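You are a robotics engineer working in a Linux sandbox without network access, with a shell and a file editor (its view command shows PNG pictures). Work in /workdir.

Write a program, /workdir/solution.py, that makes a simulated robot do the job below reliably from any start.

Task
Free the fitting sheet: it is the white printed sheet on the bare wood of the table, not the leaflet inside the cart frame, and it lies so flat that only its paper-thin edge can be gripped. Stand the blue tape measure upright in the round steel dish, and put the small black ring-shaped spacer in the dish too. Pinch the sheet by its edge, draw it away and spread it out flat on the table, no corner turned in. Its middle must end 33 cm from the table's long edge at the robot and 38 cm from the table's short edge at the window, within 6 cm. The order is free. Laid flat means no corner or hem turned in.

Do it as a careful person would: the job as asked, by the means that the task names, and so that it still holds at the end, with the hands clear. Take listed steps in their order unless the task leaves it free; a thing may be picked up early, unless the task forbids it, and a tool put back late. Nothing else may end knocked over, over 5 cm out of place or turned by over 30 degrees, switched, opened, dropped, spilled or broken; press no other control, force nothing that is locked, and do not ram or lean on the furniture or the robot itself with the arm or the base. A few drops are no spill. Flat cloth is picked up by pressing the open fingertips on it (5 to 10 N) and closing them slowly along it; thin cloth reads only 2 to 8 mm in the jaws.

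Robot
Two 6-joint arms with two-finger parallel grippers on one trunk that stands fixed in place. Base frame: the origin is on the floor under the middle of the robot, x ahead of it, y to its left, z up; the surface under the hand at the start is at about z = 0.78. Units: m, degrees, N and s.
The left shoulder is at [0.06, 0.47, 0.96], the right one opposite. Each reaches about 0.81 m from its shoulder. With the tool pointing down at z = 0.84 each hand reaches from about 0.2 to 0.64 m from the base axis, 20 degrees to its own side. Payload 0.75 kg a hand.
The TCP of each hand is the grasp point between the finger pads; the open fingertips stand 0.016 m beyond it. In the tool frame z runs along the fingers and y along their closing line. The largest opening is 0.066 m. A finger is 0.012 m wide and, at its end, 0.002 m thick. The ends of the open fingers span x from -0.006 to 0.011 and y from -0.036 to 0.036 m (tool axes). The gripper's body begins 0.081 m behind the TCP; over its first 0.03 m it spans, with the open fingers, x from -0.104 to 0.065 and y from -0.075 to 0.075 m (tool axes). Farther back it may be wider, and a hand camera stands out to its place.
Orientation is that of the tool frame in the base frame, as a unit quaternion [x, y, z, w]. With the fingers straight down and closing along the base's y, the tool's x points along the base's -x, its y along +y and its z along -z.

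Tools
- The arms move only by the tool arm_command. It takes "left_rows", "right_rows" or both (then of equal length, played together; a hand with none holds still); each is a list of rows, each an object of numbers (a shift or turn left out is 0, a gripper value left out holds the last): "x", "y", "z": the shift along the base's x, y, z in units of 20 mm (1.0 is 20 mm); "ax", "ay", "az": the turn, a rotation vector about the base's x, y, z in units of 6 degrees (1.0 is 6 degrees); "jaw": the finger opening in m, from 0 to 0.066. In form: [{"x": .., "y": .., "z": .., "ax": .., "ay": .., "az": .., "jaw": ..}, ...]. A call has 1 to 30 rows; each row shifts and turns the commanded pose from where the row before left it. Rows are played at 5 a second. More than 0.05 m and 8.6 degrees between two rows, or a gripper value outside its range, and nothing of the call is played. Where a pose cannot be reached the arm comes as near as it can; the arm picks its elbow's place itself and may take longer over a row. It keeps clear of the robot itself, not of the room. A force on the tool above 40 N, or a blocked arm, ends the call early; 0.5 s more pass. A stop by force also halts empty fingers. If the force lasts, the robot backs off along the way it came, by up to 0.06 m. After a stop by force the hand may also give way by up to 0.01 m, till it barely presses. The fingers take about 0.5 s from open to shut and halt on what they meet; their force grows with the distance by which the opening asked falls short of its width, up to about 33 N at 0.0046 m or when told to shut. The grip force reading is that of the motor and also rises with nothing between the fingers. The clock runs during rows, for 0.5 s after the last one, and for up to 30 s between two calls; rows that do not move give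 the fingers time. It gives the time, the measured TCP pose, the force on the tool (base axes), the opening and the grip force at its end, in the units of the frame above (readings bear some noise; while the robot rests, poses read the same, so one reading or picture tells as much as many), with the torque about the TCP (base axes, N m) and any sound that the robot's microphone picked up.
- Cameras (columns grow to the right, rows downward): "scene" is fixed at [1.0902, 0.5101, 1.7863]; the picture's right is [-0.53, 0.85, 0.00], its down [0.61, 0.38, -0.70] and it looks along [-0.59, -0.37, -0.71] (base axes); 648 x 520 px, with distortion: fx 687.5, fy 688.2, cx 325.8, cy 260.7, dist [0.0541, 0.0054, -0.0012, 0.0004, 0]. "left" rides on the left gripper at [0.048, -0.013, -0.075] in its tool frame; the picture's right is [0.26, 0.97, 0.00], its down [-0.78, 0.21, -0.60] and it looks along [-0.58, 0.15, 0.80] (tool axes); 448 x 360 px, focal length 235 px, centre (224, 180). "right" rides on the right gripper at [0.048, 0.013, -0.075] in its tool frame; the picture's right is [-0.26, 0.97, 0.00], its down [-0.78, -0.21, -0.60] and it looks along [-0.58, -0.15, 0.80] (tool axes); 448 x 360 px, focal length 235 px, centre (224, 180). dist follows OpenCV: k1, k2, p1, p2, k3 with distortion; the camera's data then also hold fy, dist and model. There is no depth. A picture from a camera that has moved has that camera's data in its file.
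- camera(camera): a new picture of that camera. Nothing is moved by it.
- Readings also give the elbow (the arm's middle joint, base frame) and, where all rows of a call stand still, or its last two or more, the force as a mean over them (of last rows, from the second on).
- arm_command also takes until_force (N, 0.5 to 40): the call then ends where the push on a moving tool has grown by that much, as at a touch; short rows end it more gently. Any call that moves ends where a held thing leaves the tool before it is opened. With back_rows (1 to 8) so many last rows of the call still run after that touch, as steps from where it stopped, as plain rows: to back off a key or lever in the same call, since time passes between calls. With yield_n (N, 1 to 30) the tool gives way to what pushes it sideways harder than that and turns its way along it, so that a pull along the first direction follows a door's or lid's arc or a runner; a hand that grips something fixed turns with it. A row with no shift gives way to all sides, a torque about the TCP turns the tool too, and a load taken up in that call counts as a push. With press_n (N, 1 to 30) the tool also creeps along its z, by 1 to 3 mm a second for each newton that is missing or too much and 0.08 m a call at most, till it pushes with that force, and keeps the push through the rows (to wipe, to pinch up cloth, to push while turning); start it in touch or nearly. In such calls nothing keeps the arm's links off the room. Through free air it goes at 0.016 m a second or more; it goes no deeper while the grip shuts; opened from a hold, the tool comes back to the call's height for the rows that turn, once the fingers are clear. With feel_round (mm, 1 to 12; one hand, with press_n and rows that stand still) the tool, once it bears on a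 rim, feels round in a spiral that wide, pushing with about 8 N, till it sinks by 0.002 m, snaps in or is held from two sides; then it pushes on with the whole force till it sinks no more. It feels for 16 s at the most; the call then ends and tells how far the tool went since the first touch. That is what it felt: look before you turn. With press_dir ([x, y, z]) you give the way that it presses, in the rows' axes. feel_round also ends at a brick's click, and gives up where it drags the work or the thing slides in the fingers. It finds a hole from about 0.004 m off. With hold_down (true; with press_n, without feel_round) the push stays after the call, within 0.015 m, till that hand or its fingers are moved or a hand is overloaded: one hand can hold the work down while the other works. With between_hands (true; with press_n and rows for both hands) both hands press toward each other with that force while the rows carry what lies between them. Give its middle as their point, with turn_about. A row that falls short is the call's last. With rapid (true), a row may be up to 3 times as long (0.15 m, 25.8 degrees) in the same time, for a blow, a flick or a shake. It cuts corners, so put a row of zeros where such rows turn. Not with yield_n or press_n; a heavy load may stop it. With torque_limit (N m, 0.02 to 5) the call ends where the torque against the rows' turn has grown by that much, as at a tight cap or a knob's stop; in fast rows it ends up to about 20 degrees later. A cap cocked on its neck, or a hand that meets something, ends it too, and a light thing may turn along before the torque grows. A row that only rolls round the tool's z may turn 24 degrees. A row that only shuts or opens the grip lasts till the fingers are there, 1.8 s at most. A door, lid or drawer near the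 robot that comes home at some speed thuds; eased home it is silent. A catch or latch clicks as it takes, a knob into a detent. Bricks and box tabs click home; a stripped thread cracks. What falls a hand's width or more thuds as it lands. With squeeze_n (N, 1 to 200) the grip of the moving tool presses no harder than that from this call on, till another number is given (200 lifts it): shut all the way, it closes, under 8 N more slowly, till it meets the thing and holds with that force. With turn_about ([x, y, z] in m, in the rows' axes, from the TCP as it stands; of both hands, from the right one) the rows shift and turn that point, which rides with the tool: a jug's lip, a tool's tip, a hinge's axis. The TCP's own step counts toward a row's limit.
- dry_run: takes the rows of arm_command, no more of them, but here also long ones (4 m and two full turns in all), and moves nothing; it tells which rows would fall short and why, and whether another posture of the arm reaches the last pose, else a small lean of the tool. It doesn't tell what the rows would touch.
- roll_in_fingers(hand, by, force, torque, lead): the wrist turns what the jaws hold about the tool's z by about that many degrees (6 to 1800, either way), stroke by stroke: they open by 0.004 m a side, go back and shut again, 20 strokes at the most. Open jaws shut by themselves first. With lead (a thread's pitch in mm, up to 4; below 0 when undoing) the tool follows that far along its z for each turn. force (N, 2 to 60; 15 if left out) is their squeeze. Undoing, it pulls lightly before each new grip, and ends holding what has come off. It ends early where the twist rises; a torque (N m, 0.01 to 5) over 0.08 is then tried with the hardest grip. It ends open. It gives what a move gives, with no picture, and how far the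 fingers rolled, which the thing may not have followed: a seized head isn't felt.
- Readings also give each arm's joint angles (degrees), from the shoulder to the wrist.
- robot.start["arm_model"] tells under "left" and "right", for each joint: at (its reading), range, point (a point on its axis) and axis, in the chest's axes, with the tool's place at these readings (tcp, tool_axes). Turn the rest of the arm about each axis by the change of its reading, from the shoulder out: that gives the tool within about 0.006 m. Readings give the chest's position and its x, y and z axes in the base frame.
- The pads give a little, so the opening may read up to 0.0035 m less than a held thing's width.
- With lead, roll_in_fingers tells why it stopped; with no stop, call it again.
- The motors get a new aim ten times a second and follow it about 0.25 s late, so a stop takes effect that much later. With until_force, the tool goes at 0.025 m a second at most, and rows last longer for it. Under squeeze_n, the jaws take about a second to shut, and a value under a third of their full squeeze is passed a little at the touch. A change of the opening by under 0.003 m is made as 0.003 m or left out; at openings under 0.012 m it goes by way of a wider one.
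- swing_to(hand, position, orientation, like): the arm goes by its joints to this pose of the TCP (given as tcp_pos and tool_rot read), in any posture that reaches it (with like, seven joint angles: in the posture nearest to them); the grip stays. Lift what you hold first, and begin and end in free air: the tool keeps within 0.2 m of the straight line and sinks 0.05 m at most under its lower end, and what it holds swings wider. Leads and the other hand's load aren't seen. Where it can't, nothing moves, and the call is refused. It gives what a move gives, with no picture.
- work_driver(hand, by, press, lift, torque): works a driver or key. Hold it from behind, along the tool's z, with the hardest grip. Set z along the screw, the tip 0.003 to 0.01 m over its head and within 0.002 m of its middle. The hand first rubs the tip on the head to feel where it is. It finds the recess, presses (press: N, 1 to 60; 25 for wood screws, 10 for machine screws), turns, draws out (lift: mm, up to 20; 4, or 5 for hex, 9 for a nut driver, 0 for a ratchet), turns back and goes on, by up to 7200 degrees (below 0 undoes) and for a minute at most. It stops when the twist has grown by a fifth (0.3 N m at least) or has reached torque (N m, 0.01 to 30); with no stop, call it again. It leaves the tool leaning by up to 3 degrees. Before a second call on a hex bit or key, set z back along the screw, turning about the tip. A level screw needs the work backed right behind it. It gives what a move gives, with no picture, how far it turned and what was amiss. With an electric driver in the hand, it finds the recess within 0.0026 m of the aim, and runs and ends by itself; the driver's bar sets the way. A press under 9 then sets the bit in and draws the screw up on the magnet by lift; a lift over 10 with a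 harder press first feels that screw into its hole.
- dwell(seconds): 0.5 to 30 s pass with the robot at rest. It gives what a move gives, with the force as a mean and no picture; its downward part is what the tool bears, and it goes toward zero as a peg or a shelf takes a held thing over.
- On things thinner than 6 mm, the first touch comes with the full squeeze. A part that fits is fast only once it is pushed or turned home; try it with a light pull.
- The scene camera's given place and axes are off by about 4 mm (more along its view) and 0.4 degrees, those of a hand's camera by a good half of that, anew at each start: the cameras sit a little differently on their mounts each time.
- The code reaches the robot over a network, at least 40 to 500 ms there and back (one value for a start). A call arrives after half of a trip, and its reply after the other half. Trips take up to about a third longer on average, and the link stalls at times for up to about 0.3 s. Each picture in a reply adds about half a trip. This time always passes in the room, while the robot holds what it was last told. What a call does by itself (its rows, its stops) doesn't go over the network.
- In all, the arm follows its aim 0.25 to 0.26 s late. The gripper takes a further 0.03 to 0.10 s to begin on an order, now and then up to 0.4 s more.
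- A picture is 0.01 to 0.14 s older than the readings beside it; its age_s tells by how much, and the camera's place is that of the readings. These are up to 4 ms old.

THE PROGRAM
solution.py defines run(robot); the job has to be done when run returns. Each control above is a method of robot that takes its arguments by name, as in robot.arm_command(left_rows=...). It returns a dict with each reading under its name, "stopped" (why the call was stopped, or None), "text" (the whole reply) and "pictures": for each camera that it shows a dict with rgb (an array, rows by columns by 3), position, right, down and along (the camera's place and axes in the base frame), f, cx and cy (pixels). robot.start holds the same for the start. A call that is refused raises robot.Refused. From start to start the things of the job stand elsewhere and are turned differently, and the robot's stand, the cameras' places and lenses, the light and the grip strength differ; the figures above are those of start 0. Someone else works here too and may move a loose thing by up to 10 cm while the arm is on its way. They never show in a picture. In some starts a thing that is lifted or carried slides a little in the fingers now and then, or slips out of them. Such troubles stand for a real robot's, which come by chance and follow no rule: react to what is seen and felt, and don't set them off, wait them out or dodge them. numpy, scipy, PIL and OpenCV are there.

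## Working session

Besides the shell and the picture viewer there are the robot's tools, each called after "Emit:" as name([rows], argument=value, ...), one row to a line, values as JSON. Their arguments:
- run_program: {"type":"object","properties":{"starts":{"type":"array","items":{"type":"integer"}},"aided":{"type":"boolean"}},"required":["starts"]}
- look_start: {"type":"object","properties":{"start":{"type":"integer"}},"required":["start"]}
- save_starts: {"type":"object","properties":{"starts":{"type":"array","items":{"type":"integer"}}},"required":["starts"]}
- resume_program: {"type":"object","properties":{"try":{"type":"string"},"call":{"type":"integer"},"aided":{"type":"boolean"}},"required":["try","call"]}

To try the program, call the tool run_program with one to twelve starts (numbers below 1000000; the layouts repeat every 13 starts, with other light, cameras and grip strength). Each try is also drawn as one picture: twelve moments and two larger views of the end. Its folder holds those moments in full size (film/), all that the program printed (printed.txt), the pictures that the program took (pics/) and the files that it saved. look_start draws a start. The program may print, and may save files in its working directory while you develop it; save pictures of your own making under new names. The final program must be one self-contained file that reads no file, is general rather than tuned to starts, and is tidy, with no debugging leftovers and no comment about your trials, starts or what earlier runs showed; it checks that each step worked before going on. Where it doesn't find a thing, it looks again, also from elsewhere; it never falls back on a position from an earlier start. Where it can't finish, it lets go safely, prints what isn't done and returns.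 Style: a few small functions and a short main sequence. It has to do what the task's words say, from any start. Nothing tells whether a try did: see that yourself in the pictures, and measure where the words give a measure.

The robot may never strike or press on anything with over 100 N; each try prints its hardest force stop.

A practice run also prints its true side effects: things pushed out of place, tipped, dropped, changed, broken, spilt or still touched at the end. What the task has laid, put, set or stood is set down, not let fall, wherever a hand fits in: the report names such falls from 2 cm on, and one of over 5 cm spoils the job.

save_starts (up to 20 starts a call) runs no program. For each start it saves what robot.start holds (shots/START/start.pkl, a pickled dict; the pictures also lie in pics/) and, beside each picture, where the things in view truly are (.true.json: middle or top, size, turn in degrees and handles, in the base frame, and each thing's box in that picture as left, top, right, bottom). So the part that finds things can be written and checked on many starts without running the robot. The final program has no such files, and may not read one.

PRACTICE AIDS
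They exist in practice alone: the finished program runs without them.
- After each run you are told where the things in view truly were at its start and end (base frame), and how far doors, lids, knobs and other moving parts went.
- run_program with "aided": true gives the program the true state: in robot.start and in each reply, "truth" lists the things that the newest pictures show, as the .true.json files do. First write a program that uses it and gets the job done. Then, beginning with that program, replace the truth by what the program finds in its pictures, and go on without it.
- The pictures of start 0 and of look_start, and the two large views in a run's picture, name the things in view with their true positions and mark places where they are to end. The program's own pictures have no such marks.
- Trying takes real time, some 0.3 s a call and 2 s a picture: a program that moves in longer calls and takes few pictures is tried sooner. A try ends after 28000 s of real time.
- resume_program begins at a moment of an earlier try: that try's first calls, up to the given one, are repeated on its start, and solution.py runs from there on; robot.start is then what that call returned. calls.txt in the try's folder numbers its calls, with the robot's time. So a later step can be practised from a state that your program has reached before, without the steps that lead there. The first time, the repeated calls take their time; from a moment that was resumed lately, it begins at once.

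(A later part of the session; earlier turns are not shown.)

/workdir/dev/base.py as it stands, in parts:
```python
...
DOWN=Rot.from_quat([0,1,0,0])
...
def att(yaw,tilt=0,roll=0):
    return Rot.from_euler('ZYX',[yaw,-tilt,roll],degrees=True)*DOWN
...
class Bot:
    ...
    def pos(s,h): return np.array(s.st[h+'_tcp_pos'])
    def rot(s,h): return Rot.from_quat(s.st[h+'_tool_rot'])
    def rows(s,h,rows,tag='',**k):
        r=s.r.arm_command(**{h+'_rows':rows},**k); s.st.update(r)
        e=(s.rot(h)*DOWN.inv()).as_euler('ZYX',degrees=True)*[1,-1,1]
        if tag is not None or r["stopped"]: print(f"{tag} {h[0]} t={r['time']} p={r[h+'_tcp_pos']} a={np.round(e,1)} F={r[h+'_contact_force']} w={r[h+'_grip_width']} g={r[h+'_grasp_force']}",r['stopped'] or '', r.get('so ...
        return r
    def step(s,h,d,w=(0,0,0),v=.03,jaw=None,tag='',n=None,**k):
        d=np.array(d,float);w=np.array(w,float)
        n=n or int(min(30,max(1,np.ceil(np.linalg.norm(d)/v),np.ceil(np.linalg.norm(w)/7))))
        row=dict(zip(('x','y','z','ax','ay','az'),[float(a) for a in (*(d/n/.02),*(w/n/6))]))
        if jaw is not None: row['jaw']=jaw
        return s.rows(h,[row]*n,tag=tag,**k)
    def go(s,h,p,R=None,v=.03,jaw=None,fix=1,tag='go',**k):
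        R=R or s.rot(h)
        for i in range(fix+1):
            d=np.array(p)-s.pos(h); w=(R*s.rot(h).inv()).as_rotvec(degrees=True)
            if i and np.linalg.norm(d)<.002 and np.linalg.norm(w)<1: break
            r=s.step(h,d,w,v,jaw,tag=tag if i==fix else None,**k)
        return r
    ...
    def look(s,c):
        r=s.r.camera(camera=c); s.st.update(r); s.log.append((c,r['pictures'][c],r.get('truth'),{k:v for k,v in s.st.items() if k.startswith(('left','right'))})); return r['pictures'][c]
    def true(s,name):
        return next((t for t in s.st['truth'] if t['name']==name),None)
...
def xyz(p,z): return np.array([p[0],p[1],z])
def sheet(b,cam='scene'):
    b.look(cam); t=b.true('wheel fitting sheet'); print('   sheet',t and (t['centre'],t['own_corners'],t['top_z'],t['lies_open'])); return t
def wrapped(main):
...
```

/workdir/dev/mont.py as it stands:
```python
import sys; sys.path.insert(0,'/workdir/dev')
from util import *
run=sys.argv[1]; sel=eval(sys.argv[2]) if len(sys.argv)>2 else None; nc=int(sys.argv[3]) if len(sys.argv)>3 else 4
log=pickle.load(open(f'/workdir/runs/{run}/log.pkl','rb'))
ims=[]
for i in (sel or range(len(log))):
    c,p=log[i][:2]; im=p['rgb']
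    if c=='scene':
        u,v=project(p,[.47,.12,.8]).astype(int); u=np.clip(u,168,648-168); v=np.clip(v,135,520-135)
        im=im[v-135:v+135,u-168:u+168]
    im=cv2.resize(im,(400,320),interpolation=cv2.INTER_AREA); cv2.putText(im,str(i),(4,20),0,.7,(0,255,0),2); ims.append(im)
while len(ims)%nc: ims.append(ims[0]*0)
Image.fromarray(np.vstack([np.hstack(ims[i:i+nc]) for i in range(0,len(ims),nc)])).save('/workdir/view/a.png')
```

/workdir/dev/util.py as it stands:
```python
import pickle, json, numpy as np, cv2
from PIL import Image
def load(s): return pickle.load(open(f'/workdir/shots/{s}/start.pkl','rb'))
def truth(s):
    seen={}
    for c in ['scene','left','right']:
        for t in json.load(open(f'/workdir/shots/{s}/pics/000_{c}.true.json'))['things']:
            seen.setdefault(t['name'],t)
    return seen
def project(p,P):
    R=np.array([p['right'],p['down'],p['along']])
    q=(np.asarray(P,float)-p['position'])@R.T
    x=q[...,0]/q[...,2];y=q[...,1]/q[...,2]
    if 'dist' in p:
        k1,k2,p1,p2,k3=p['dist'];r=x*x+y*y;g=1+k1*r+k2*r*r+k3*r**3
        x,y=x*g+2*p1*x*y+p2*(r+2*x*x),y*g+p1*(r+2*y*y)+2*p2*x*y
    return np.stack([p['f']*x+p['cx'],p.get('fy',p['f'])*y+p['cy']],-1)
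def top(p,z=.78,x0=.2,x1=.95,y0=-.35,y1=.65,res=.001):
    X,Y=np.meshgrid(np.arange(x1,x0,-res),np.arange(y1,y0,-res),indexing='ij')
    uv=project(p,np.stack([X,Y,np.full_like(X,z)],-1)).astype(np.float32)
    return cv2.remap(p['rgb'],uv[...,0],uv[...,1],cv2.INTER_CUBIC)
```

```bash
cd /workdir; cat >> dev/base.py <<'E'
def eul(R): return (R*DOWN.inv()).as_euler('ZYX',degrees=True)*[1,-1,1]
def rollby(b,h,a,press,n=4):
    y=np.radians(eul(b.rot(h))[0]); ax=np.array([np.cos(y),np.sin(y),0])
    b.step(h,[0,0,0],ax*a,n=n,press_n=press,tag=None)
    b.step(h,[0,0,0],n=4,press_n=press,tag=None)
    return eul(b.rot(h))[2],b.pos(h)[2]
def level(b,h,press=6):
    b.step(h,[0,0,0],n=8,press_n=press,tag=None)
    r1,z1=rollby(b,h,7,press); r2,z2=rollby(b,h,-14,press)
    k=(b.st[h+'_grip_width']/2+.002)*np.pi/180
    r0=(r1+r2)/2-(z1-z2)/(2*k); print('level',round(r1,1),z1,round(r2,1),z2,'->',round(r0,2))
    return r0
E
cat > solution.py <<'E'
import sys; sys.path.insert(0,'/workdir/dev')
from base import *
def edge(b,along):
    b.look('scene'); t=b.true('wheel fitting sheet'); C=np.array(t['own_corners'])
    n=(C[0]-C[1])/np.linalg.norm(C[0]-C[1]); e=C[1]+(C[2]-C[1])*along
    return e,n,np.degrees(np.arctan2(*(C[1]-C[2])[1::-1]))
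def trial(b,h,along,gap,r0,press,w0,dw=.003):
    e,n,y0=edge(b,along); e=e+n*(w0/2-gap)
    R=att(y0,0,r0)
    b.go(h,xyz(e,.815),R,jaw=w0,fix=2,tag=None)
    b.go(h,xyz(e,.803),R,v=.01,tag=None)
    b.step(h,[0,0,0],n=10,press_n=press,tag=None); ra=eul(b.rot(h))[2]; b.look(h)
    stops=[]
    for i in range(4):
        w=b.st[h+'_grip_width']
        r=b.r.arm_command(**{h+'_rows':[dict(jaw=float(a)) for a in np.linspace(w,.0,int(w/dw)+2)[1:]]+[dict(jaw=0.)]*3},press_n=press); b.st.update(r)
        if not r['stopped']: break
        stops.append(r[h+'_grip_width']); b.step(h,[0,0,0],n=6,press_n=press,tag=None)
    b.look(h); p=b.pos(h)
    b.go(h,xyz(p,.81),v=.005,fix=1,tag=None); b.look(h); t=b.true('wheel fitting sheet')
    print(f'TRIAL along {along} gap {gap} press {press} w0 {w0} dw {dw}: roll {ra:.1f} stops {stops} w',b.st[h+'_grip_width'],b.st[h+'_grasp_force'],'top',t['top_z'],t['centre'])
    b.go(h,xyz(p,.803),v=.005,fix=1,tag=None); b.rows(h,[dict(jaw=.03)],tag=None); b.go(h,xyz(p,.87),fix=0,tag=None); b.step(h,[0,0,0],n=5,tag=None)
    sheet(b,h)
@wrapped
def run(b):
    h='left'
    e,n,y0=edge(b,.35); e=e+n*.025
    b.go(h,xyz(e,.82),att(y0),jaw=.066,fix=2,tag=None); b.go(h,xyz(e,.803),att(y0),v=.01,tag=None)
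    r0=level(b,h); b.step(h,[0,0,.03],tag=None)
    trial(b,h,.35,.008,r0,8,.04)
    trial(b,h,.35,.008,r0,15,.04)
    trial(b,h,.35,.008,r0,8,.06)
    trial(b,h,.35,.008,r0,15,.06)
    trial(b,h,.35,.008,r0,15,.03)
    trial(b,h,.35,.015,r0,15,.05)
E
```

```text
(no output)
```

Emit:
resume_program(try="003_start0", call=87, aided=true)

```text
start 0: the program ran to its end; ended at 240 s after 123 calls; force stops 0; side effects: tape measure was dropped, not set down; tape measure was let fall 5 cm into its place; picture: runs/008_start0/film.png
truly, at the start (base frame, m): tape measure middle [0.447, 0.099, 0.814], turned -138.0 degrees; parts dish top [0.38, -0.14, 0.802], turned 90.0 degrees; wheel spacer middle [0.373, 0.06, 0.791], turned -141.0 degrees; wheel fitting sheet middle [0.415, 0.135, 0.78], its own corners [[0.533, 0.001, 0.78], [0.513, 0.284, 0.78], [0.297, 0.269, 0.78], [0.317, -0.014, 0.78]], 100% lying open; assembly table right end top [0.61, 0.14, 0.78], turned 90.0 degrees; steel parts dish middle [0.38, -0.14, 0.809], turned 90.0 degrees; lock nut middle [0.512, -0.218, 0.849], turned 90.0 degrees
truly, at the end (base frame, m): tape measure middle [0.41, -0.042, 0.822], turned -173.0 degrees; parts dish top [0.38, -0.14, 0.802], turned 89.0 degrees; wheel spacer middle [0.363, -0.157, 0.813], turned -158.0 degrees; wheel fitting sheet middle [0.511, 0.151, 0.786], its own corners [[0.684, 0.112, 0.78], [0.482, 0.299, 0.78], [0.344, 0.202, 0.792], [0.515, -0.024, 0.78]], 100% lying open; assembly table right end top [0.61, 0.14, 0.78], turned 90.0 degrees; tow handle middle [0.763, 0.4, 0.793], turned 90.0 degrees; lock nut middle [0.333, -0.542, 0.849], turned 90.0 degrees; lock nut middle [0.512, -0.218, 0.849], turned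 90.0 degrees; steel parts dish middle [0.38, -0.14, 0.809], turned 89.0 degrees; rubber mallet middle [0.9, 0.245, 0.809], turned -177.0 degrees; instruction leaflet middle [0.566, -0.468, 0.797], its own corners [[0.63, -0.634, 0.79], [0.707, -0.361, 0.788], [0.501, -0.303, 0.806], [0.424, -0.576, 0.801]], 100% lying open; left rear strut middle [0.824, 0.119, 0.785], turned 123.0 degrees; rear axle assembly middle [0.618, -0.472, 0.798], turned 80.0 degrees
level 5.8 0.8009 -7.0 0.8001 -> -1.24
TRIAL along 0.35 gap 0.008 press 8 w0 0.04 dw 0.003: roll -1.6 stops [0.0165] w 0.0014 33.2 top 0.825 [0.468, 0.131, 0.795]
   sheet ([0.475, 0.136, 0.785], [[0.618, 0.031, 0.78], [0.526, 0.296, 0.784], [0.334, 0.244, 0.78], [0.41, -0.029, 0.78]], 0.802, 1.0)
TRIAL along 0.35 gap 0.008 press 15 w0 0.04 dw 0.003: roll -2.0 stops [0.0139] w 0.0017 32.9 top 0.809 [0.476, 0.148, 0.788]
   sheet ([0.482, 0.136, 0.785], [[0.627, 0.032, 0.78], [0.529, 0.296, 0.793], [0.341, 0.243, 0.78], [0.42, -0.03, 0.78]], 0.807, 1.0)
TRIAL along 0.35 gap 0.008 press 8 w0 0.06 dw 0.003: roll -1.8 stops [] w 0.0017 33.2 top 0.813 [0.499, 0.162, 0.788]
   sheet ([0.508, 0.145, 0.785], [[0.675, 0.085, 0.78], [0.496, 0.296, 0.78], [0.345, 0.214, 0.78], [0.492, -0.03, 0.78]], 0.801, 1.0)
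TRIAL along 0.35 gap 0.008 press 15 w0 0.06 dw 0.003: roll -2.3 stops [] w 0.0017 33.2 top 0.812 [0.508, 0.17, 0.788]
   sheet ([0.516, 0.15, 0.787], [[0.691, 0.121, 0.78], [0.477, 0.29, 0.78], [0.347, 0.192, 0.792], [0.53, -0.024, 0.78]], 0.807, 0.98)
TRIAL along 0.35 gap 0.008 press 15 w0 0.03 dw 0.003: roll -1.5 stops [] w 0.0 25.4 top 0.807 [0.516, 0.15, 0.787]
   sheet ([0.516, 0.15, 0.787], [[0.691, 0.121, 0.78], [0.477, 0.29, 0.78], [0.347, 0.192, 0.792], [0.53, -0.024, 0.78]], 0.807, 0.98)
TRIAL along 0.35 gap 0.015 press 15 w0 0.05 dw 0.003: roll -2.4 stops [0.0046] w 0.0014 33.2 top 0.808 [0.502, 0.163, 0.788]
   sheet ([0.511, 0.151, 0.786], [[0.684, 0.112, 0.78], [0.482, 0.299, 0.78], [0.344, 0.202, 0.792], [0.515, -0.024, 0.78]], 0.804, 1.0)
```

```bash
cd /workdir; python3 dev/mont.py 008_start0 "[2,7,12,17,22,27,3,8,13,18,23,28,4,9,14,19,24,29]" 6
```

```text
(no output)
```

View /workdir/view/a.png

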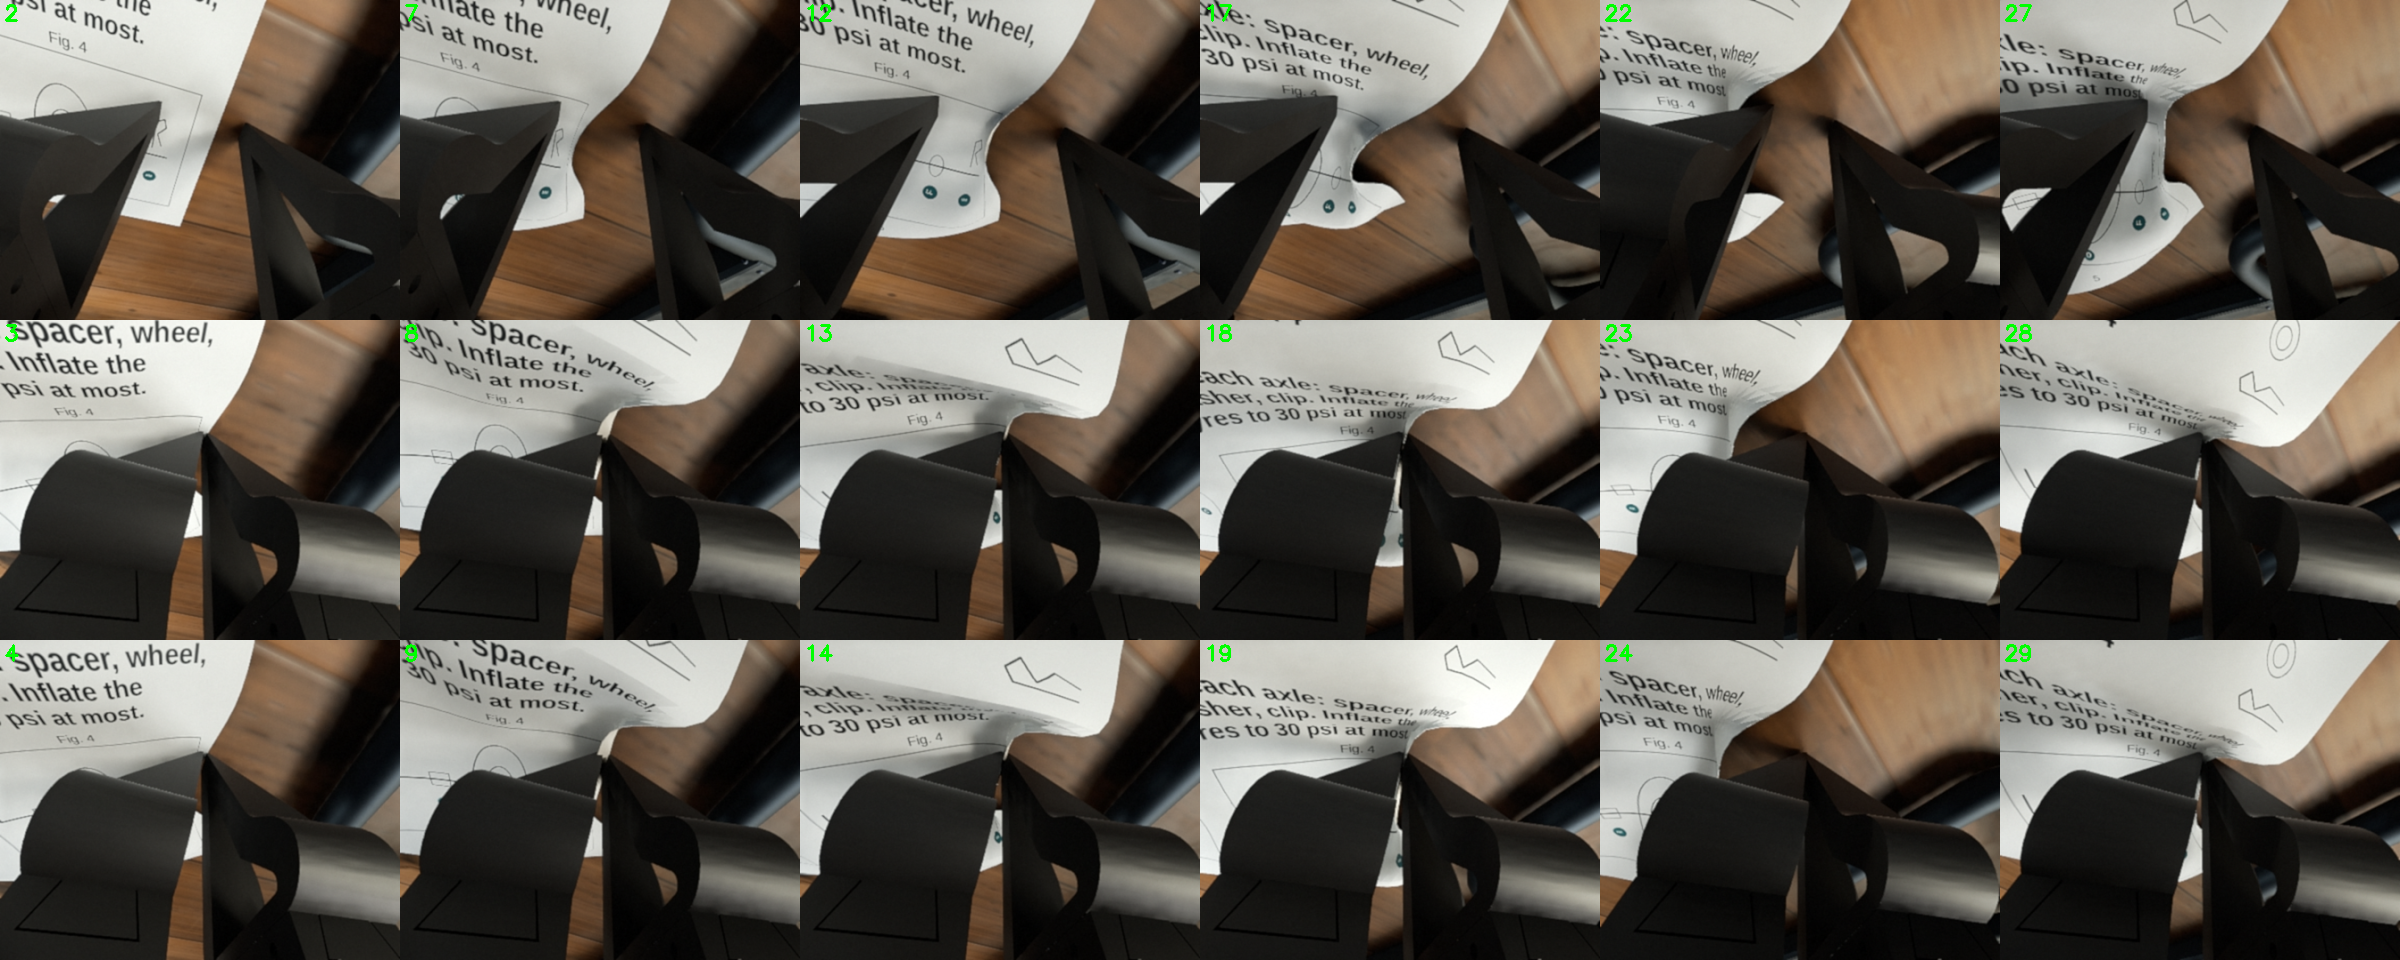

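```bash
cd /workdir; python3 dev/mont.py 008_start0 "[1,5,6,10,11,15,16,30]" 4
```

```text
(no output)
```

View /workdir/view/a.png

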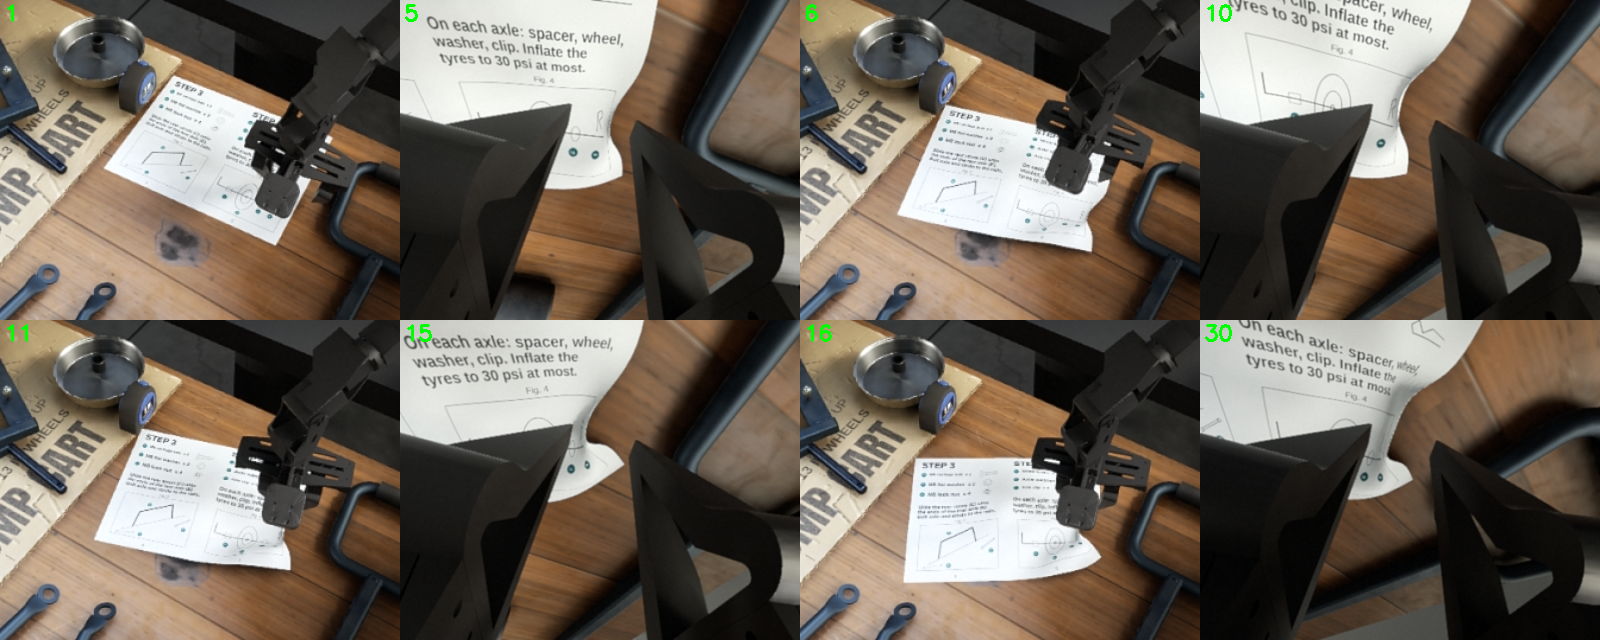

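```bash
cd /workdir; cat >> dev/base.py <<'E'
def edge(b,along):
    b.look('scene'); t=b.true('wheel fitting sheet'); C=np.array(t['own_corners'])
    n=(C[0]-C[1])/np.linalg.norm(C[0]-C[1]); e=C[1]+(C[2]-C[1])*along
    return e,n,np.degrees(np.arctan2(*(C[1]-C[2])[1::-1]))
def sh(b,cam,tag=''):
    b.look(cam); t=b.true('wheel fitting sheet'); C=np.array(t['own_corners'])
    print(tag,'c',t['centre'],'yaw %.0f'%np.degrees(np.arctan2(*(C[1]-C[2]+C[0]-C[3])[1::-1])),'cz',np.round((C[:,2]-.78)*1000).astype(int),'top %.0f'%((t['top_z']-.78)*1000),t['lies_open'],'w',b.st['left_grip_width'],b.st['left_grasp_force'],b.pos('left'))
E
cat > solution.py <<'E'
import sys; sys.path.insert(0,'/workdir/dev')
from base import *
@wrapped
def run(b):
    h='left'; w0=.036; gap=.008; press=8
    b.go('right',[.36,.02,.86],att(55,25),jaw=.066,tag=None)
    e,n,y0=edge(b,.35); e=e+n*(w0/2-gap)
    R=att(y0,0,-1.5)
    b.go(h,xyz(e,.815),R,jaw=w0,fix=2,tag=None)
    b.go(h,xyz(e,.803),R,v=.01,tag=None)
    b.step(h,[0,0,0],n=10,press_n=press,tag=None); print(eul(b.rot(h)))
    for w in (.03,.024,.018,.013,.006,0):
        r=b.rows(h,[dict(jaw=w)]*3,press_n=press,tag=None); sh(b,h); b.look('right')
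    p=b.pos(h)
    b.go(h,xyz(p,.82),v=.005,fix=1,tag=None); sh(b,h); b.look('right')
    b.rows(h,[dict(jaw=.05)],tag=None); b.go(h,xyz(p,.87),fix=0,tag=None); b.step(h,[0,0,0],n=5,tag=None); sh(b,h); b.look('right')
    b.r.dwell(seconds=10); sh(b,h)
E
```

```text
(no output)
```

Emit:
resume_program(try="003_start0", call=87, aided=true)

```text
start 0: the program ran to its end; ended at 131 s after 37 calls; force stops 0; side effects: tape measure was dropped, not set down; tape measure was let fall 5 cm into its place; picture: runs/009_start0/film.png
truly, at the start (base frame, m): tape measure middle [0.447, 0.099, 0.814], turned -138.0 degrees; parts dish top [0.38, -0.14, 0.802], turned 90.0 degrees; wheel spacer middle [0.373, 0.06, 0.791], turned -141.0 degrees; wheel fitting sheet middle [0.415, 0.135, 0.78], its own corners [[0.533, 0.001, 0.78], [0.513, 0.284, 0.78], [0.297, 0.269, 0.78], [0.317, -0.014, 0.78]], 100% lying open; assembly table right end top [0.61, 0.14, 0.78], turned 90.0 degrees; steel parts dish middle [0.38, -0.14, 0.809], turned 90.0 degrees; lock nut middle [0.512, -0.218, 0.849], turned 90.0 degrees
truly, at the end (base frame, m): tape measure middle [0.41, -0.042, 0.822], turned -173.0 degrees; parts dish top [0.38, -0.14, 0.802], turned 89.0 degrees; wheel spacer middle [0.363, -0.157, 0.813], turned -158.0 degrees; wheel fitting sheet middle [0.436, 0.122, 0.781], its own corners [[0.557, -0.009, 0.78], [0.528, 0.273, 0.78], [0.315, 0.253, 0.78], [0.342, -0.03, 0.78]], 100% lying open; assembly table right end top [0.61, 0.14, 0.78], turned 90.0 degrees; steel parts dish middle [0.38, -0.14, 0.809], turned 89.0 degrees; tow handle middle [0.763, 0.4, 0.793], turned 90.0 degrees; lock nut middle [0.512, -0.218, 0.849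], turned 90.0 degrees; rubber mallet middle [0.9, 0.245, 0.809], turned -177.0 degrees; left rear strut middle [0.824, 0.119, 0.785], turned 123.0 degrees
[ 4.70279064  0.15379098 -1.84145841]
 c [0.429, 0.124, 0.78] yaw 4 cz [0 0 0 0] top 0 1.0 w 0.0304 0.0 [0.4506 0.2556 0.7965]
 c [0.429, 0.125, 0.78] yaw 4 cz [0 0 0 0] top 0 1.0 w 0.0249 1.0 [0.4507 0.2542 0.7968]
None l t=106.0 p=[0.4514, 0.2559, 0.797] a=[ 4.5  0.5 -2.1] F=[-2.0, 2.2, 0.5] w=0.0174 g=0.1 stopped in row 3 (left hand): the held thing left the tool; the commanded pose is now the measured one 
 c [0.43, 0.124, 0.782] yaw 4 cz [0 0 0 0] top 6 1.0 w 0.0174 0.1 [0.4514 0.2559 0.797 ]
 c [0.434, 0.124, 0.782] yaw 5 cz [0 0 0 0] top 6 1.0 w 0.0125 0.1 [0.4543 0.2538 0.7967]
None l t=109.7 p=[0.4548, 0.2536, 0.7971] a=[ 4.6  1.4 -2.6] F=[-1.8, 2.0, 1.7] w=0.0061 g=2.7 stopped in row 3 (left hand): the held thing left the tool; the commanded pose is now the measured one 
 c [0.438, 0.121, 0.785] yaw 6 cz [0 0 7 0] top 13 1.0 w 0.0061 2.7 [0.4548 0.2536 0.7971]
 c [0.44, 0.119, 0.786] yaw 5 cz [1 0 5 0] top 21 1.0 w 0.0 18.6 [0.4581 0.2519 0.7972]
 c [0.436, 0.122, 0.781] yaw 5 cz [0 0 0 0] top 8 1.0 w 0.0 19.4 [0.4573 0.2525 0.8164]
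 c [0.436, 0.122, 0.781] yaw 5 cz [0 0 0 0] top 8 1.0 w 0.0499 0.0 [0.4612 0.2502 0.8681]
 c [0.436, 0.122, 0.781] yaw 5 cz [0 0 0 0] top 8 1.0 w 0.0499 0.0 [0.4612 0.2502 0.8681]
```

```bash
cd /workdir; python3 dev/mont.py 009_start0 "[3,5,7,9,11,13,15,16]" 4
```

```text
(no output)
```

View /workdir/view/a.png

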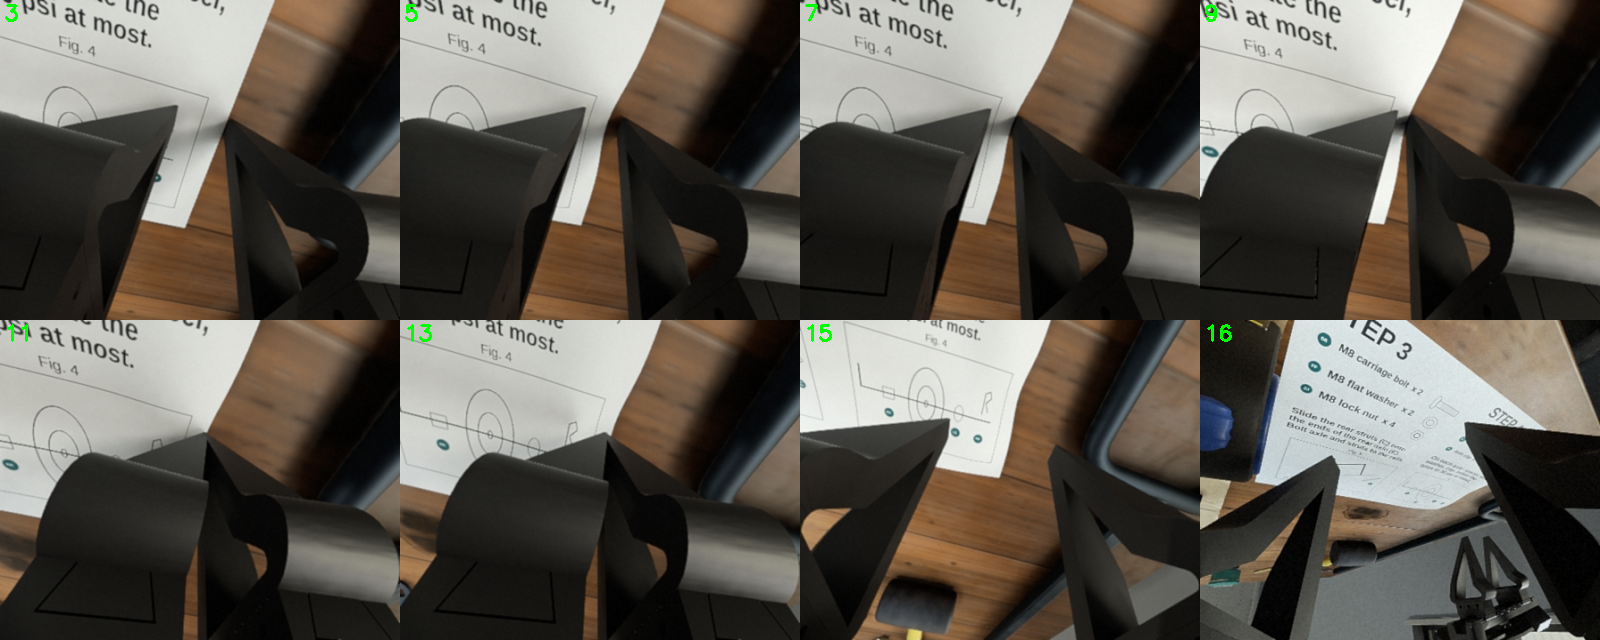

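```bash
cd /workdir; sed -n '88,122p' runs/008_start0/calls.txt | awk '{printf "%s %s %s; ",$1,$2,substr($4,1,3)}'; cat > solution.py <<'E'
import sys; sys.path.insert(0,'/workdir/dev')
from base import *
@wrapped
def run(b):
    h='left'
    sh(b,h)
    for along,ins in ((.35,.03),(.35,.01),(.2,.01),(.5,.01),(.35,.06),(.2,.04),(.5,.04),(.35,.005)):
        e,n,y0=edge(b,along); e=e+n*ins
        R=att(y0,0,-1.5)
        b.go(h,xyz(e,.83),R,jaw=0.,fix=1,tag=None)
        b.go(h,xyz(e,.80),R,v=.01,tag=None)
        b.step(h,[0,0,0],n=8,press_n=8,tag=None); sh(b,h,'  pressed')
        b.go(h,xyz(e,.85),R,fix=0,tag=None); sh(b,h,f'{along} {ins}')
E
```

```text
88 89.2 cam; 89 91.6 arm; 90 92.4 arm; 91 93.4 arm; 92 94.3 arm; 93 96.5 arm; 94 97.9 arm; 95 99.4 arm; 96 100.8 arm; 97 102.2 arm; 98 103.1 arm; 99 103.2 cam; 100 104.6 arm; 101 105.5 arm; 102 106.3 arm; 103 107.3 arm; 104 108.4 arm; 105 111.0 arm; 106 111.1 cam; 107 113.4 arm; 108 115.2 arm; 109 117.9 arm; 110 118.0 cam; 111 119.3 arm; 112 120.6 arm; 113 120.7 cam; 114 121.8 arm; 115 122.6 arm; 116 123.7 arm; 117 124.9 arm; 118 126.6 arm; 119 126.7 cam; 120 126.9 cam; 121 128.0 arm; 122 128.8 arm; 
```

Emit:
resume_program(try="008_start0", call=119, aided=true)

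```text
start 0: the program ran to its end; ended at 192 s after 72 calls; force stops 0; side effects: tape measure was dropped, not set down; tape measure was let fall 5 cm into its place; picture: runs/010_start0/film.png
truly, at the start (base frame, m): tape measure middle [0.447, 0.099, 0.814], turned -138.0 degrees; parts dish top [0.38, -0.14, 0.802], turned 90.0 degrees; wheel spacer middle [0.373, 0.06, 0.791], turned -141.0 degrees; wheel fitting sheet middle [0.415, 0.135, 0.78], its own corners [[0.533, 0.001, 0.78], [0.513, 0.284, 0.78], [0.297, 0.269, 0.78], [0.317, -0.014, 0.78]], 100% lying open; assembly table right end top [0.61, 0.14, 0.78], turned 90.0 degrees; steel parts dish middle [0.38, -0.14, 0.809], turned 90.0 degrees; lock nut middle [0.512, -0.218, 0.849], turned 90.0 degrees
truly, at the end (base frame, m): tape measure middle [0.41, -0.042, 0.822], turned -173.0 degrees; parts dish top [0.38, -0.14, 0.802], turned 89.0 degrees; wheel spacer middle [0.363, -0.157, 0.813], turned -158.0 degrees; wheel fitting sheet middle [0.46, 0.154, 0.786], its own corners [[0.619, 0.072, 0.785], [0.484, 0.319, 0.812], [0.304, 0.236, 0.796], [0.424, -0.02, 0.78]], 100% lying open; assembly table right end top [0.61, 0.14, 0.78], turned 90.0 degrees; tow handle middle [0.763, 0.4, 0.793], turned 90.0 degrees; lock nut middle [0.333, -0.542, 0.849], turned 90.0 degrees; lock nut middle [0.512, -0.218, 0.849], turned 90.0 degrees; steel parts dish middle [0.38, -0.14, 0.809], turned 89.0 degrees; instruction leaflet middle [0.566, -0.468, 0.797], its own corners [[0.63, -0.634, 0.79], [0.707, -0.361, 0.788], [0.501, -0.303, 0.806], [0.424, -0.576, 0.801]], 100% lying open; rubber mallet middle [0.9, 0.245, 0.809], turned -177.0 degrees; rear axle assembly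 middle [0.618, -0.472, 0.798], turned 80.0 degrees; left rear strut middle [0.824, 0.119, 0.785], turned 123.0 degrees
 c [0.475, 0.136, 0.785] yaw 16 cz [0 4 0 0] top 22 1.0 w 0.0304 0.2 [0.4586 0.2471 0.8616]
  pressed c [0.475, 0.137, 0.787] yaw 16 cz [0 0 0 0] top 18 1.0 w 0.0 23.0 [0.4711 0.2492 0.7973]
0.35 0.03 c [0.47, 0.141, 0.785] yaw 18 cz [0 4 0 0] top 22 1.0 w 0.0 22.8 [0.4589 0.2534 0.8269]
  pressed c [0.47, 0.141, 0.786] yaw 18 cz [0 0 0 0] top 18 1.0 w 0.0 22.6 [0.4532 0.2726 0.7962]
0.35 0.01 c [0.469, 0.14, 0.785] yaw 18 cz [0 4 0 0] top 22 1.0 w 0.0 23.1 [0.4438 0.2747 0.8285]
  pressed c [0.471, 0.138, 0.785] yaw 17 cz [0 4 0 0] top 22 1.0 w 0.0 22.9 [0.4785 0.2819 0.7957]
0.2 0.01 c [0.471, 0.138, 0.785] yaw 17 cz [0 4 0 0] top 22 1.0 w 0.0 22.9 [0.4708 0.2852 0.8275]
  pressed c [0.471, 0.14, 0.791] yaw 18 cz [ 2 11  0  0] top 34 1.0 w 0.0 22.9 [0.4258 0.26   0.7971]
0.5 0.01 c [0.469, 0.144, 0.785] yaw 19 cz [0 4 0 0] top 22 1.0 w 0.0 22.7 [0.4222 0.2642 0.8291]
  pressed c [0.47, 0.144, 0.785] yaw 19 cz [2 8 0 0] top 23 1.0 w 0.0 23.3 [0.4692 0.2287 0.7973]
0.35 0.06 c [0.465, 0.148, 0.785] yaw 20 cz [2 5 0 0] top 22 1.0 w 0.0 22.8 [0.4607 0.2333 0.8243]
  pressed c [0.468, 0.148, 0.784] yaw 21 cz [0 6 0 0] top 15 1.0 w 0.0 22.9 [0.4828 0.2628 0.797 ]
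0.2 0.04 c [0.463, 0.15, 0.784] yaw 23 cz [ 0 10  0  0] top 19 1.0 w 0.0 22.6 [0.4737 0.2658 0.8218]
  pressed c [0.463, 0.151, 0.785] yaw 23 cz [ 0 20 11  0] top 25 1.0 w 0.0 23.0 [0.4184 0.2428 0.7972]
0.5 0.04 c [0.46, 0.154, 0.786] yaw 24 cz [ 5 32 16  0] top 35 1.0 w 0.0 22.9 [0.4149 0.2463 0.8265]
  pressed c [0.46, 0.153, 0.787] yaw 25 cz [14 30 16  0] top 36 1.0 w 0.0 22.7 [0.4228 0.2863 0.7962]
0.35 0.005 c [0.46, 0.154, 0.786] yaw 25 cz [ 4 31 18  0] top 34 1.0 w 0.0 23.2 [0.4188 0.2885 0.832 ]
```

```bash
cd /workdir; cat >> dev/base.py <<'E'
def nextvar():
    f='/workdir/dev/queue.txt'; L=open(f).read().strip().split('\n'); open(f,'w').write('\n'.join(L[1:])+'\n'); print('VAR',L[0]); return eval('dict('+L[0]+')')
E
cat > solution.py <<'E'
import sys; sys.path.insert(0,'/workdir/dev')
from base import *
def trial(b,along=.35,w0=.036,gap=.008,press=8,rows=12,turn=0,lift=.015,sq=None,tilt=0,roll=None,wend=0.,drag=(.1,.02)):
    h='left'
    e,n,y0=edge(b,along); n=Rot.from_euler('z',turn,degrees=True).apply(n); e=e+n*(w0/2-gap)
    if roll is None:
        b.go(h,xyz(e+[.03,.02,0],.815),att(y0+turn,tilt),jaw=.05,fix=1,tag=None); b.go(h,xyz(b.pos(h),.803),v=.01,tag=None); roll=level(b,h); b.step(h,[0,0,.03],tag=None)
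    R=att(y0+turn,tilt,roll)
    b.go(h,xyz(e,.815),R,jaw=w0,fix=2,tag=None)
    b.go(h,xyz(e,.802),R,v=.01,tag=None)
    b.step(h,[0,0,0],n=10,press_n=press,tag=None); print(np.round(eul(b.rot(h)),1)); b.look(h)
    k={} if sq is None else dict(squeeze_n=sq)
    b.rows(h,[dict(jaw=float(a)) for a in np.linspace(w0,wend,rows+1)[1:]]+[dict(jaw=wend)]*3,tag=None,**k); sh(b,h,'shut')
    p=b.pos(h)
    b.go(h,p+[0,0,lift],v=.005,fix=1,tag=None); sh(b,h,'lift')
    b.go(h,p+[*drag,lift],v=.01,fix=1,tag=None); sh(b,h,'drag'); b.look('scene')
    b.rows(h,[dict(jaw=.05)],tag=None); b.go(h,b.pos(h)+[-.05,.06,.1],fix=0,tag=None); b.step(h,[0,0,0],n=5,tag=None); sh(b,h,'end'); b.look('scene')
@wrapped
def run(b):
    trial(b,**nextvar())
E
cat > dev/queue.txt <<'E'
along=.35,w0=.036,roll=-1.5
along=0,turn=-45,w0=.04,drag=(.05,.02)
along=.35,w0=.05,roll=-1.5,rows=2
E
```

```text
(no output)
```

Emit:
resume_program(try="003_start0", call=87, aided=true)

```text
start 0: the program ran to its end; ended at 119 s after 21 calls; force stops 0; side effects: tape measure was dropped, not set down; tape measure was let fall 5 cm into its place; picture: runs/011_start0/film.png
truly, at the start (base frame, m): tape measure middle [0.447, 0.099, 0.814], turned -138.0 degrees; parts dish top [0.38, -0.14, 0.802], turned 90.0 degrees; wheel spacer middle [0.373, 0.06, 0.791], turned -141.0 degrees; wheel fitting sheet middle [0.415, 0.135, 0.78], its own corners [[0.533, 0.001, 0.78], [0.513, 0.284, 0.78], [0.297, 0.269, 0.78], [0.317, -0.014, 0.78]], 100% lying open; assembly table right end top [0.61, 0.14, 0.78], turned 90.0 degrees; steel parts dish middle [0.38, -0.14, 0.809], turned 90.0 degrees; lock nut middle [0.512, -0.218, 0.849], turned 90.0 degrees
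truly, at the end (base frame, m): tape measure middle [0.41, -0.042, 0.822], turned -173.0 degrees; parts dish top [0.38, -0.14, 0.802], turned 89.0 degrees; wheel spacer middle [0.363, -0.157, 0.813], turned -158.0 degrees; wheel fitting sheet middle [0.432, 0.126, 0.782], its own corners [[0.559, 0.001, 0.781], [0.514, 0.281, 0.792], [0.306, 0.252, 0.78], [0.345, -0.029, 0.78]], 100% lying open; assembly table right end top [0.61, 0.14, 0.78], turned 90.0 degrees; tow handle middle [0.763, 0.4, 0.793], turned 90.0 degrees; lock nut middle [0.333, -0.542, 0.849], turned 90.0 degrees; lock nut middle [0.512, -0.218, 0.849], turned 90.0 degrees; steel parts dish middle [0.38, -0.14, 0.809], turned 89.0 degrees; rubber mallet middle [0.9, 0.245, 0.809], turned -177.0 degrees; instruction leaflet middle [0.566, -0.468, 0.797], its own corners [[0.63, -0.634, 0.79], [0.707, -0.361, 0.788], [0.501, -0.303, 0.806], [0.424, -0.576, 0.801]], 100% lying open; left rear strut middle [0.824, 0.119, 0.785], turned 123.0 degrees; rear axle assembly middle [0.618, -0.472, 0.798], turned 80.0 degrees
VAR along=.35,w0=.036,roll=-1.5
[ 4.5  0.3 -2. ]
shut c [0.434, 0.124, 0.782] yaw 6 cz [ 1 21  0  0] top 21 1.0 w 0.0032 6.9 [0.4527 0.2579 0.7968]
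None l t=110.2 p=[0.4477, 0.2602, 0.8027] a=[ 4.9 -1.2 -1.2] F=[-2.3, 1.4, -0.8] w=0.0 g=25.4 stopped in row 4 (left hand): the held thing left the tool; the commanded pose is now the measured one 
lift c [0.432, 0.126, 0.782] yaw 8 cz [ 1 12  0  0] top 13 1.0 w 0.0 25.4 [0.4477 0.2602 0.8027]
drag c [0.432, 0.126, 0.782] yaw 8 cz [ 1 12  0  0] top 13 1.0 w 0.0 25.9 [0.5532 0.2771 0.8115]
end c [0.432, 0.126, 0.782] yaw 8 cz [ 1 12  0  0] top 13 1.0 w 0.0496 0.1 [0.5045 0.3371 0.8992]
```

Emit:
resume_program(try="003_start0", call=87, aided=true)

```text
start 0: the program ran to its end; ended at 131 s after 31 calls; force stops 0; side effects: tape measure was dropped, not set down; tape measure was let fall 5 cm into its place; picture: runs/012_start0/film.png
truly, at the start (base frame, m): tape measure middle [0.447, 0.099, 0.814], turned -138.0 degrees; parts dish top [0.38, -0.14, 0.802], turned 90.0 degrees; wheel spacer middle [0.373, 0.06, 0.791], turned -141.0 degrees; wheel fitting sheet middle [0.415, 0.135, 0.78], its own corners [[0.533, 0.001, 0.78], [0.513, 0.284, 0.78], [0.297, 0.269, 0.78], [0.317, -0.014, 0.78]], 100% lying open; assembly table right end top [0.61, 0.14, 0.78], turned 90.0 degrees; steel parts dish middle [0.38, -0.14, 0.809], turned 90.0 degrees; lock nut middle [0.512, -0.218, 0.849], turned 90.0 degrees
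truly, at the end (base frame, m): tape measure middle [0.41, -0.042, 0.822], turned -173.0 degrees; parts dish top [0.38, -0.14, 0.802], turned 89.0 degrees; wheel spacer middle [0.363, -0.157, 0.813], turned -158.0 degrees; wheel fitting sheet middle [0.478, 0.157, 0.78], its own corners [[0.587, 0.016, 0.78], [0.577, 0.29, 0.785], [0.369, 0.299, 0.78], [0.371, 0.015, 0.78]], 100% lying open; assembly table right end top [0.61, 0.14, 0.78], turned 90.0 degrees; tow handle middle [0.763, 0.4, 0.793], turned 90.0 degrees; lock nut middle [0.333, -0.542, 0.849], turned 90.0 degrees; lock nut middle [0.512, -0.218, 0.849], turned 90.0 degrees; steel parts dish middle [0.38, -0.14, 0.809], turned 89.0 degrees; rubber mallet middle [0.9, 0.245, 0.809], turned -177.0 degrees; instruction leaflet middle [0.566, -0.468, 0.797], its own corners [[0.63, -0.634, 0.79], [0.707, -0.361, 0.788], [0.501, -0.303, 0.806], [0.424, -0.576, 0.801]], 100% lying open; left rear strut middle [0.824, 0.119, 0.785], turned 123.0 degrees; rear axle assembly middle [0.618, -0.472, 0.798], turned 80.0 degrees
VAR along=0,turn=-45,w0=.04,drag=(.05,.02)
level 6.8 0.7996 -6.5 0.7987 -> -0.83
[-40.1   0.7  -0.7]
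shut c [0.431, 0.133, 0.78] yaw 1 cz [0 6 0 0] top 6 1.0 w 0.0038 4.4 [0.5188 0.262  0.797 ]
lift c [0.422, 0.137, 0.78] yaw -1 cz [ 0 11  0  0] top 11 1.0 w 0.0012 33.0 [0.5134 0.2651 0.8013]
drag c [0.478, 0.157, 0.781] yaw -2 cz [ 0 25  0  0] top 25 1.0 w 0.0012 33.6 [0.5705 0.2822 0.8155]
end c [0.478, 0.157, 0.78] yaw -1 cz [0 5 0 0] top 5 1.0 w 0.0502 0.0 [0.522  0.3407 0.8998]
```

Emit:
resume_program(try="003_start0", call=87, aided=true)

```text
start 0: the program ran to its end; ended at 117 s after 21 calls; force stops 0; side effects: tape measure was dropped, not set down; tape measure was let fall 5 cm into its place; picture: runs/013_start0/film.png
truly, at the start (base frame, m): tape measure middle [0.447, 0.099, 0.814], turned -138.0 degrees; parts dish top [0.38, -0.14, 0.802], turned 90.0 degrees; wheel spacer middle [0.373, 0.06, 0.791], turned -141.0 degrees; wheel fitting sheet middle [0.415, 0.135, 0.78], its own corners [[0.533, 0.001, 0.78], [0.513, 0.284, 0.78], [0.297, 0.269, 0.78], [0.317, -0.014, 0.78]], 100% lying open; assembly table right end top [0.61, 0.14, 0.78], turned 90.0 degrees; steel parts dish middle [0.38, -0.14, 0.809], turned 90.0 degrees; lock nut middle [0.512, -0.218, 0.849], turned 90.0 degrees
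truly, at the end (base frame, m): tape measure middle [0.41, -0.042, 0.822], turned -173.0 degrees; parts dish top [0.38, -0.14, 0.802], turned 89.0 degrees; wheel spacer middle [0.363, -0.157, 0.813], turned -158.0 degrees; wheel fitting sheet middle [0.599, 0.158, 0.788], its own corners [[0.765, 0.106, 0.81], [0.59, 0.324, 0.807], [0.434, 0.216, 0.78], [0.593, -0.019, 0.782]], 100% lying open; assembly table right end top [0.61, 0.14, 0.78], turned 90.0 degrees; tow handle middle [0.763, 0.4, 0.793], turned 90.0 degrees; lock nut middle [0.333, -0.542, 0.849], turned 90.0 degrees; lock nut middle [0.512, -0.218, 0.849], turned 90.0 degrees; steel parts dish middle [0.38, -0.14, 0.809], turned 89.0 degrees; rubber mallet middle [0.9, 0.245, 0.809], turned -177.0 degrees; instruction leaflet middle [0.566, -0.468, 0.797], its own corners [[0.63, -0.634, 0.79], [0.707, -0.361, 0.788], [0.501, -0.303, 0.806], [0.424, -0.576, 0.801]], 100% lying open; left rear strut middle [0.825, 0.117, 0.785], turned 124.0 degrees; rear axle assembly middle [0.618, -0.472, 0.798], turned 80.0 degrees
VAR along=.35,w0=.05,roll=-1.5,rows=2
[ 5.  -0.1 -1.6]
shut c [0.474, 0.144, 0.791] yaw 21 cz [21 61  7  1] top 61 0.99 w 0.0041 6.5 [0.4521 0.2495 0.7969]
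lift c [0.494, 0.154, 0.788] yaw 32 cz [ 5 70  0  3] top 70 0.99 w 0.0014 32.6 [0.4484 0.2536 0.8022]
drag c [0.596, 0.168, 0.792] yaw 32 cz [27 79  0  5] top 79 0.97 w 0.0014 32.8 [0.5529 0.269  0.8112]
end c [0.599, 0.158, 0.788] yaw 35 cz [30 27  0  2] top 30 1.0 w 0.0499 0.0 [0.5065 0.3301 0.9006]
```

```bash
cd /workdir; python3 dev/mont.py 012_start0 "[1,2,3,4,5,6,7]" 4
```

```text
(no output)
```

View /workdir/view/a.png

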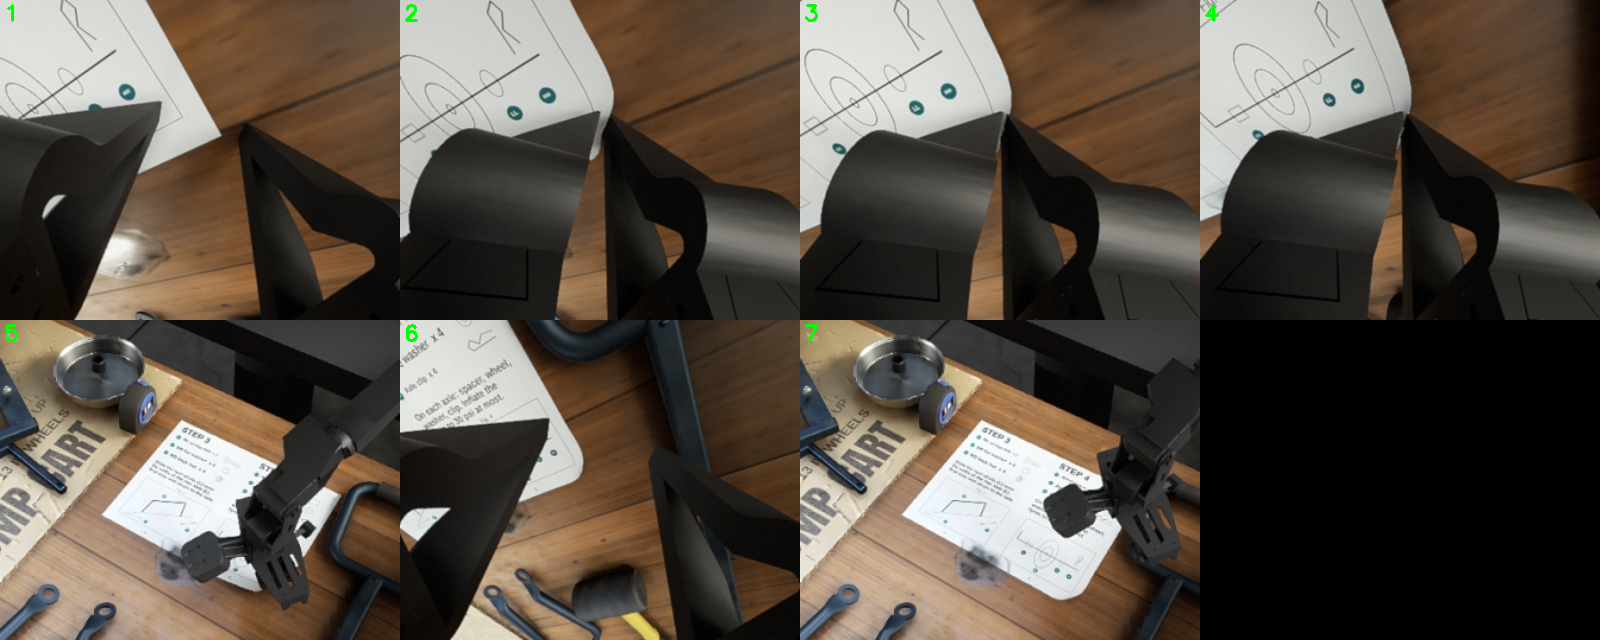

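```bash
cd /workdir; tail -1 runs/012_start0/calls.txt; cat > solution.py <<'E'
import sys; sys.path.insert(0,'/workdir/dev')
from base import *
@wrapped
def run(b):
    h='left'; c=np.array([.577,.29,.78])
    for yaw,tilt,back in ((-40,0,.005),(0,0,.02),(0,10,.04),(40,0,.02)):
        u=np.array([np.cos(np.radians(yaw)),np.sin(np.radians(yaw)),0])
        b.go(h,xyz(c-back*u,.87),att(yaw,tilt),jaw=.066,tag=None,fix=0)
        b.go(h,xyz(c-back*u,.808),att(yaw,tilt),jaw=.066,tag=None); b.look(h)
        b.go(h,xyz(c-back*u,.87),tag=None,fix=0)
E
```

```text
118 130.6 s camera
```

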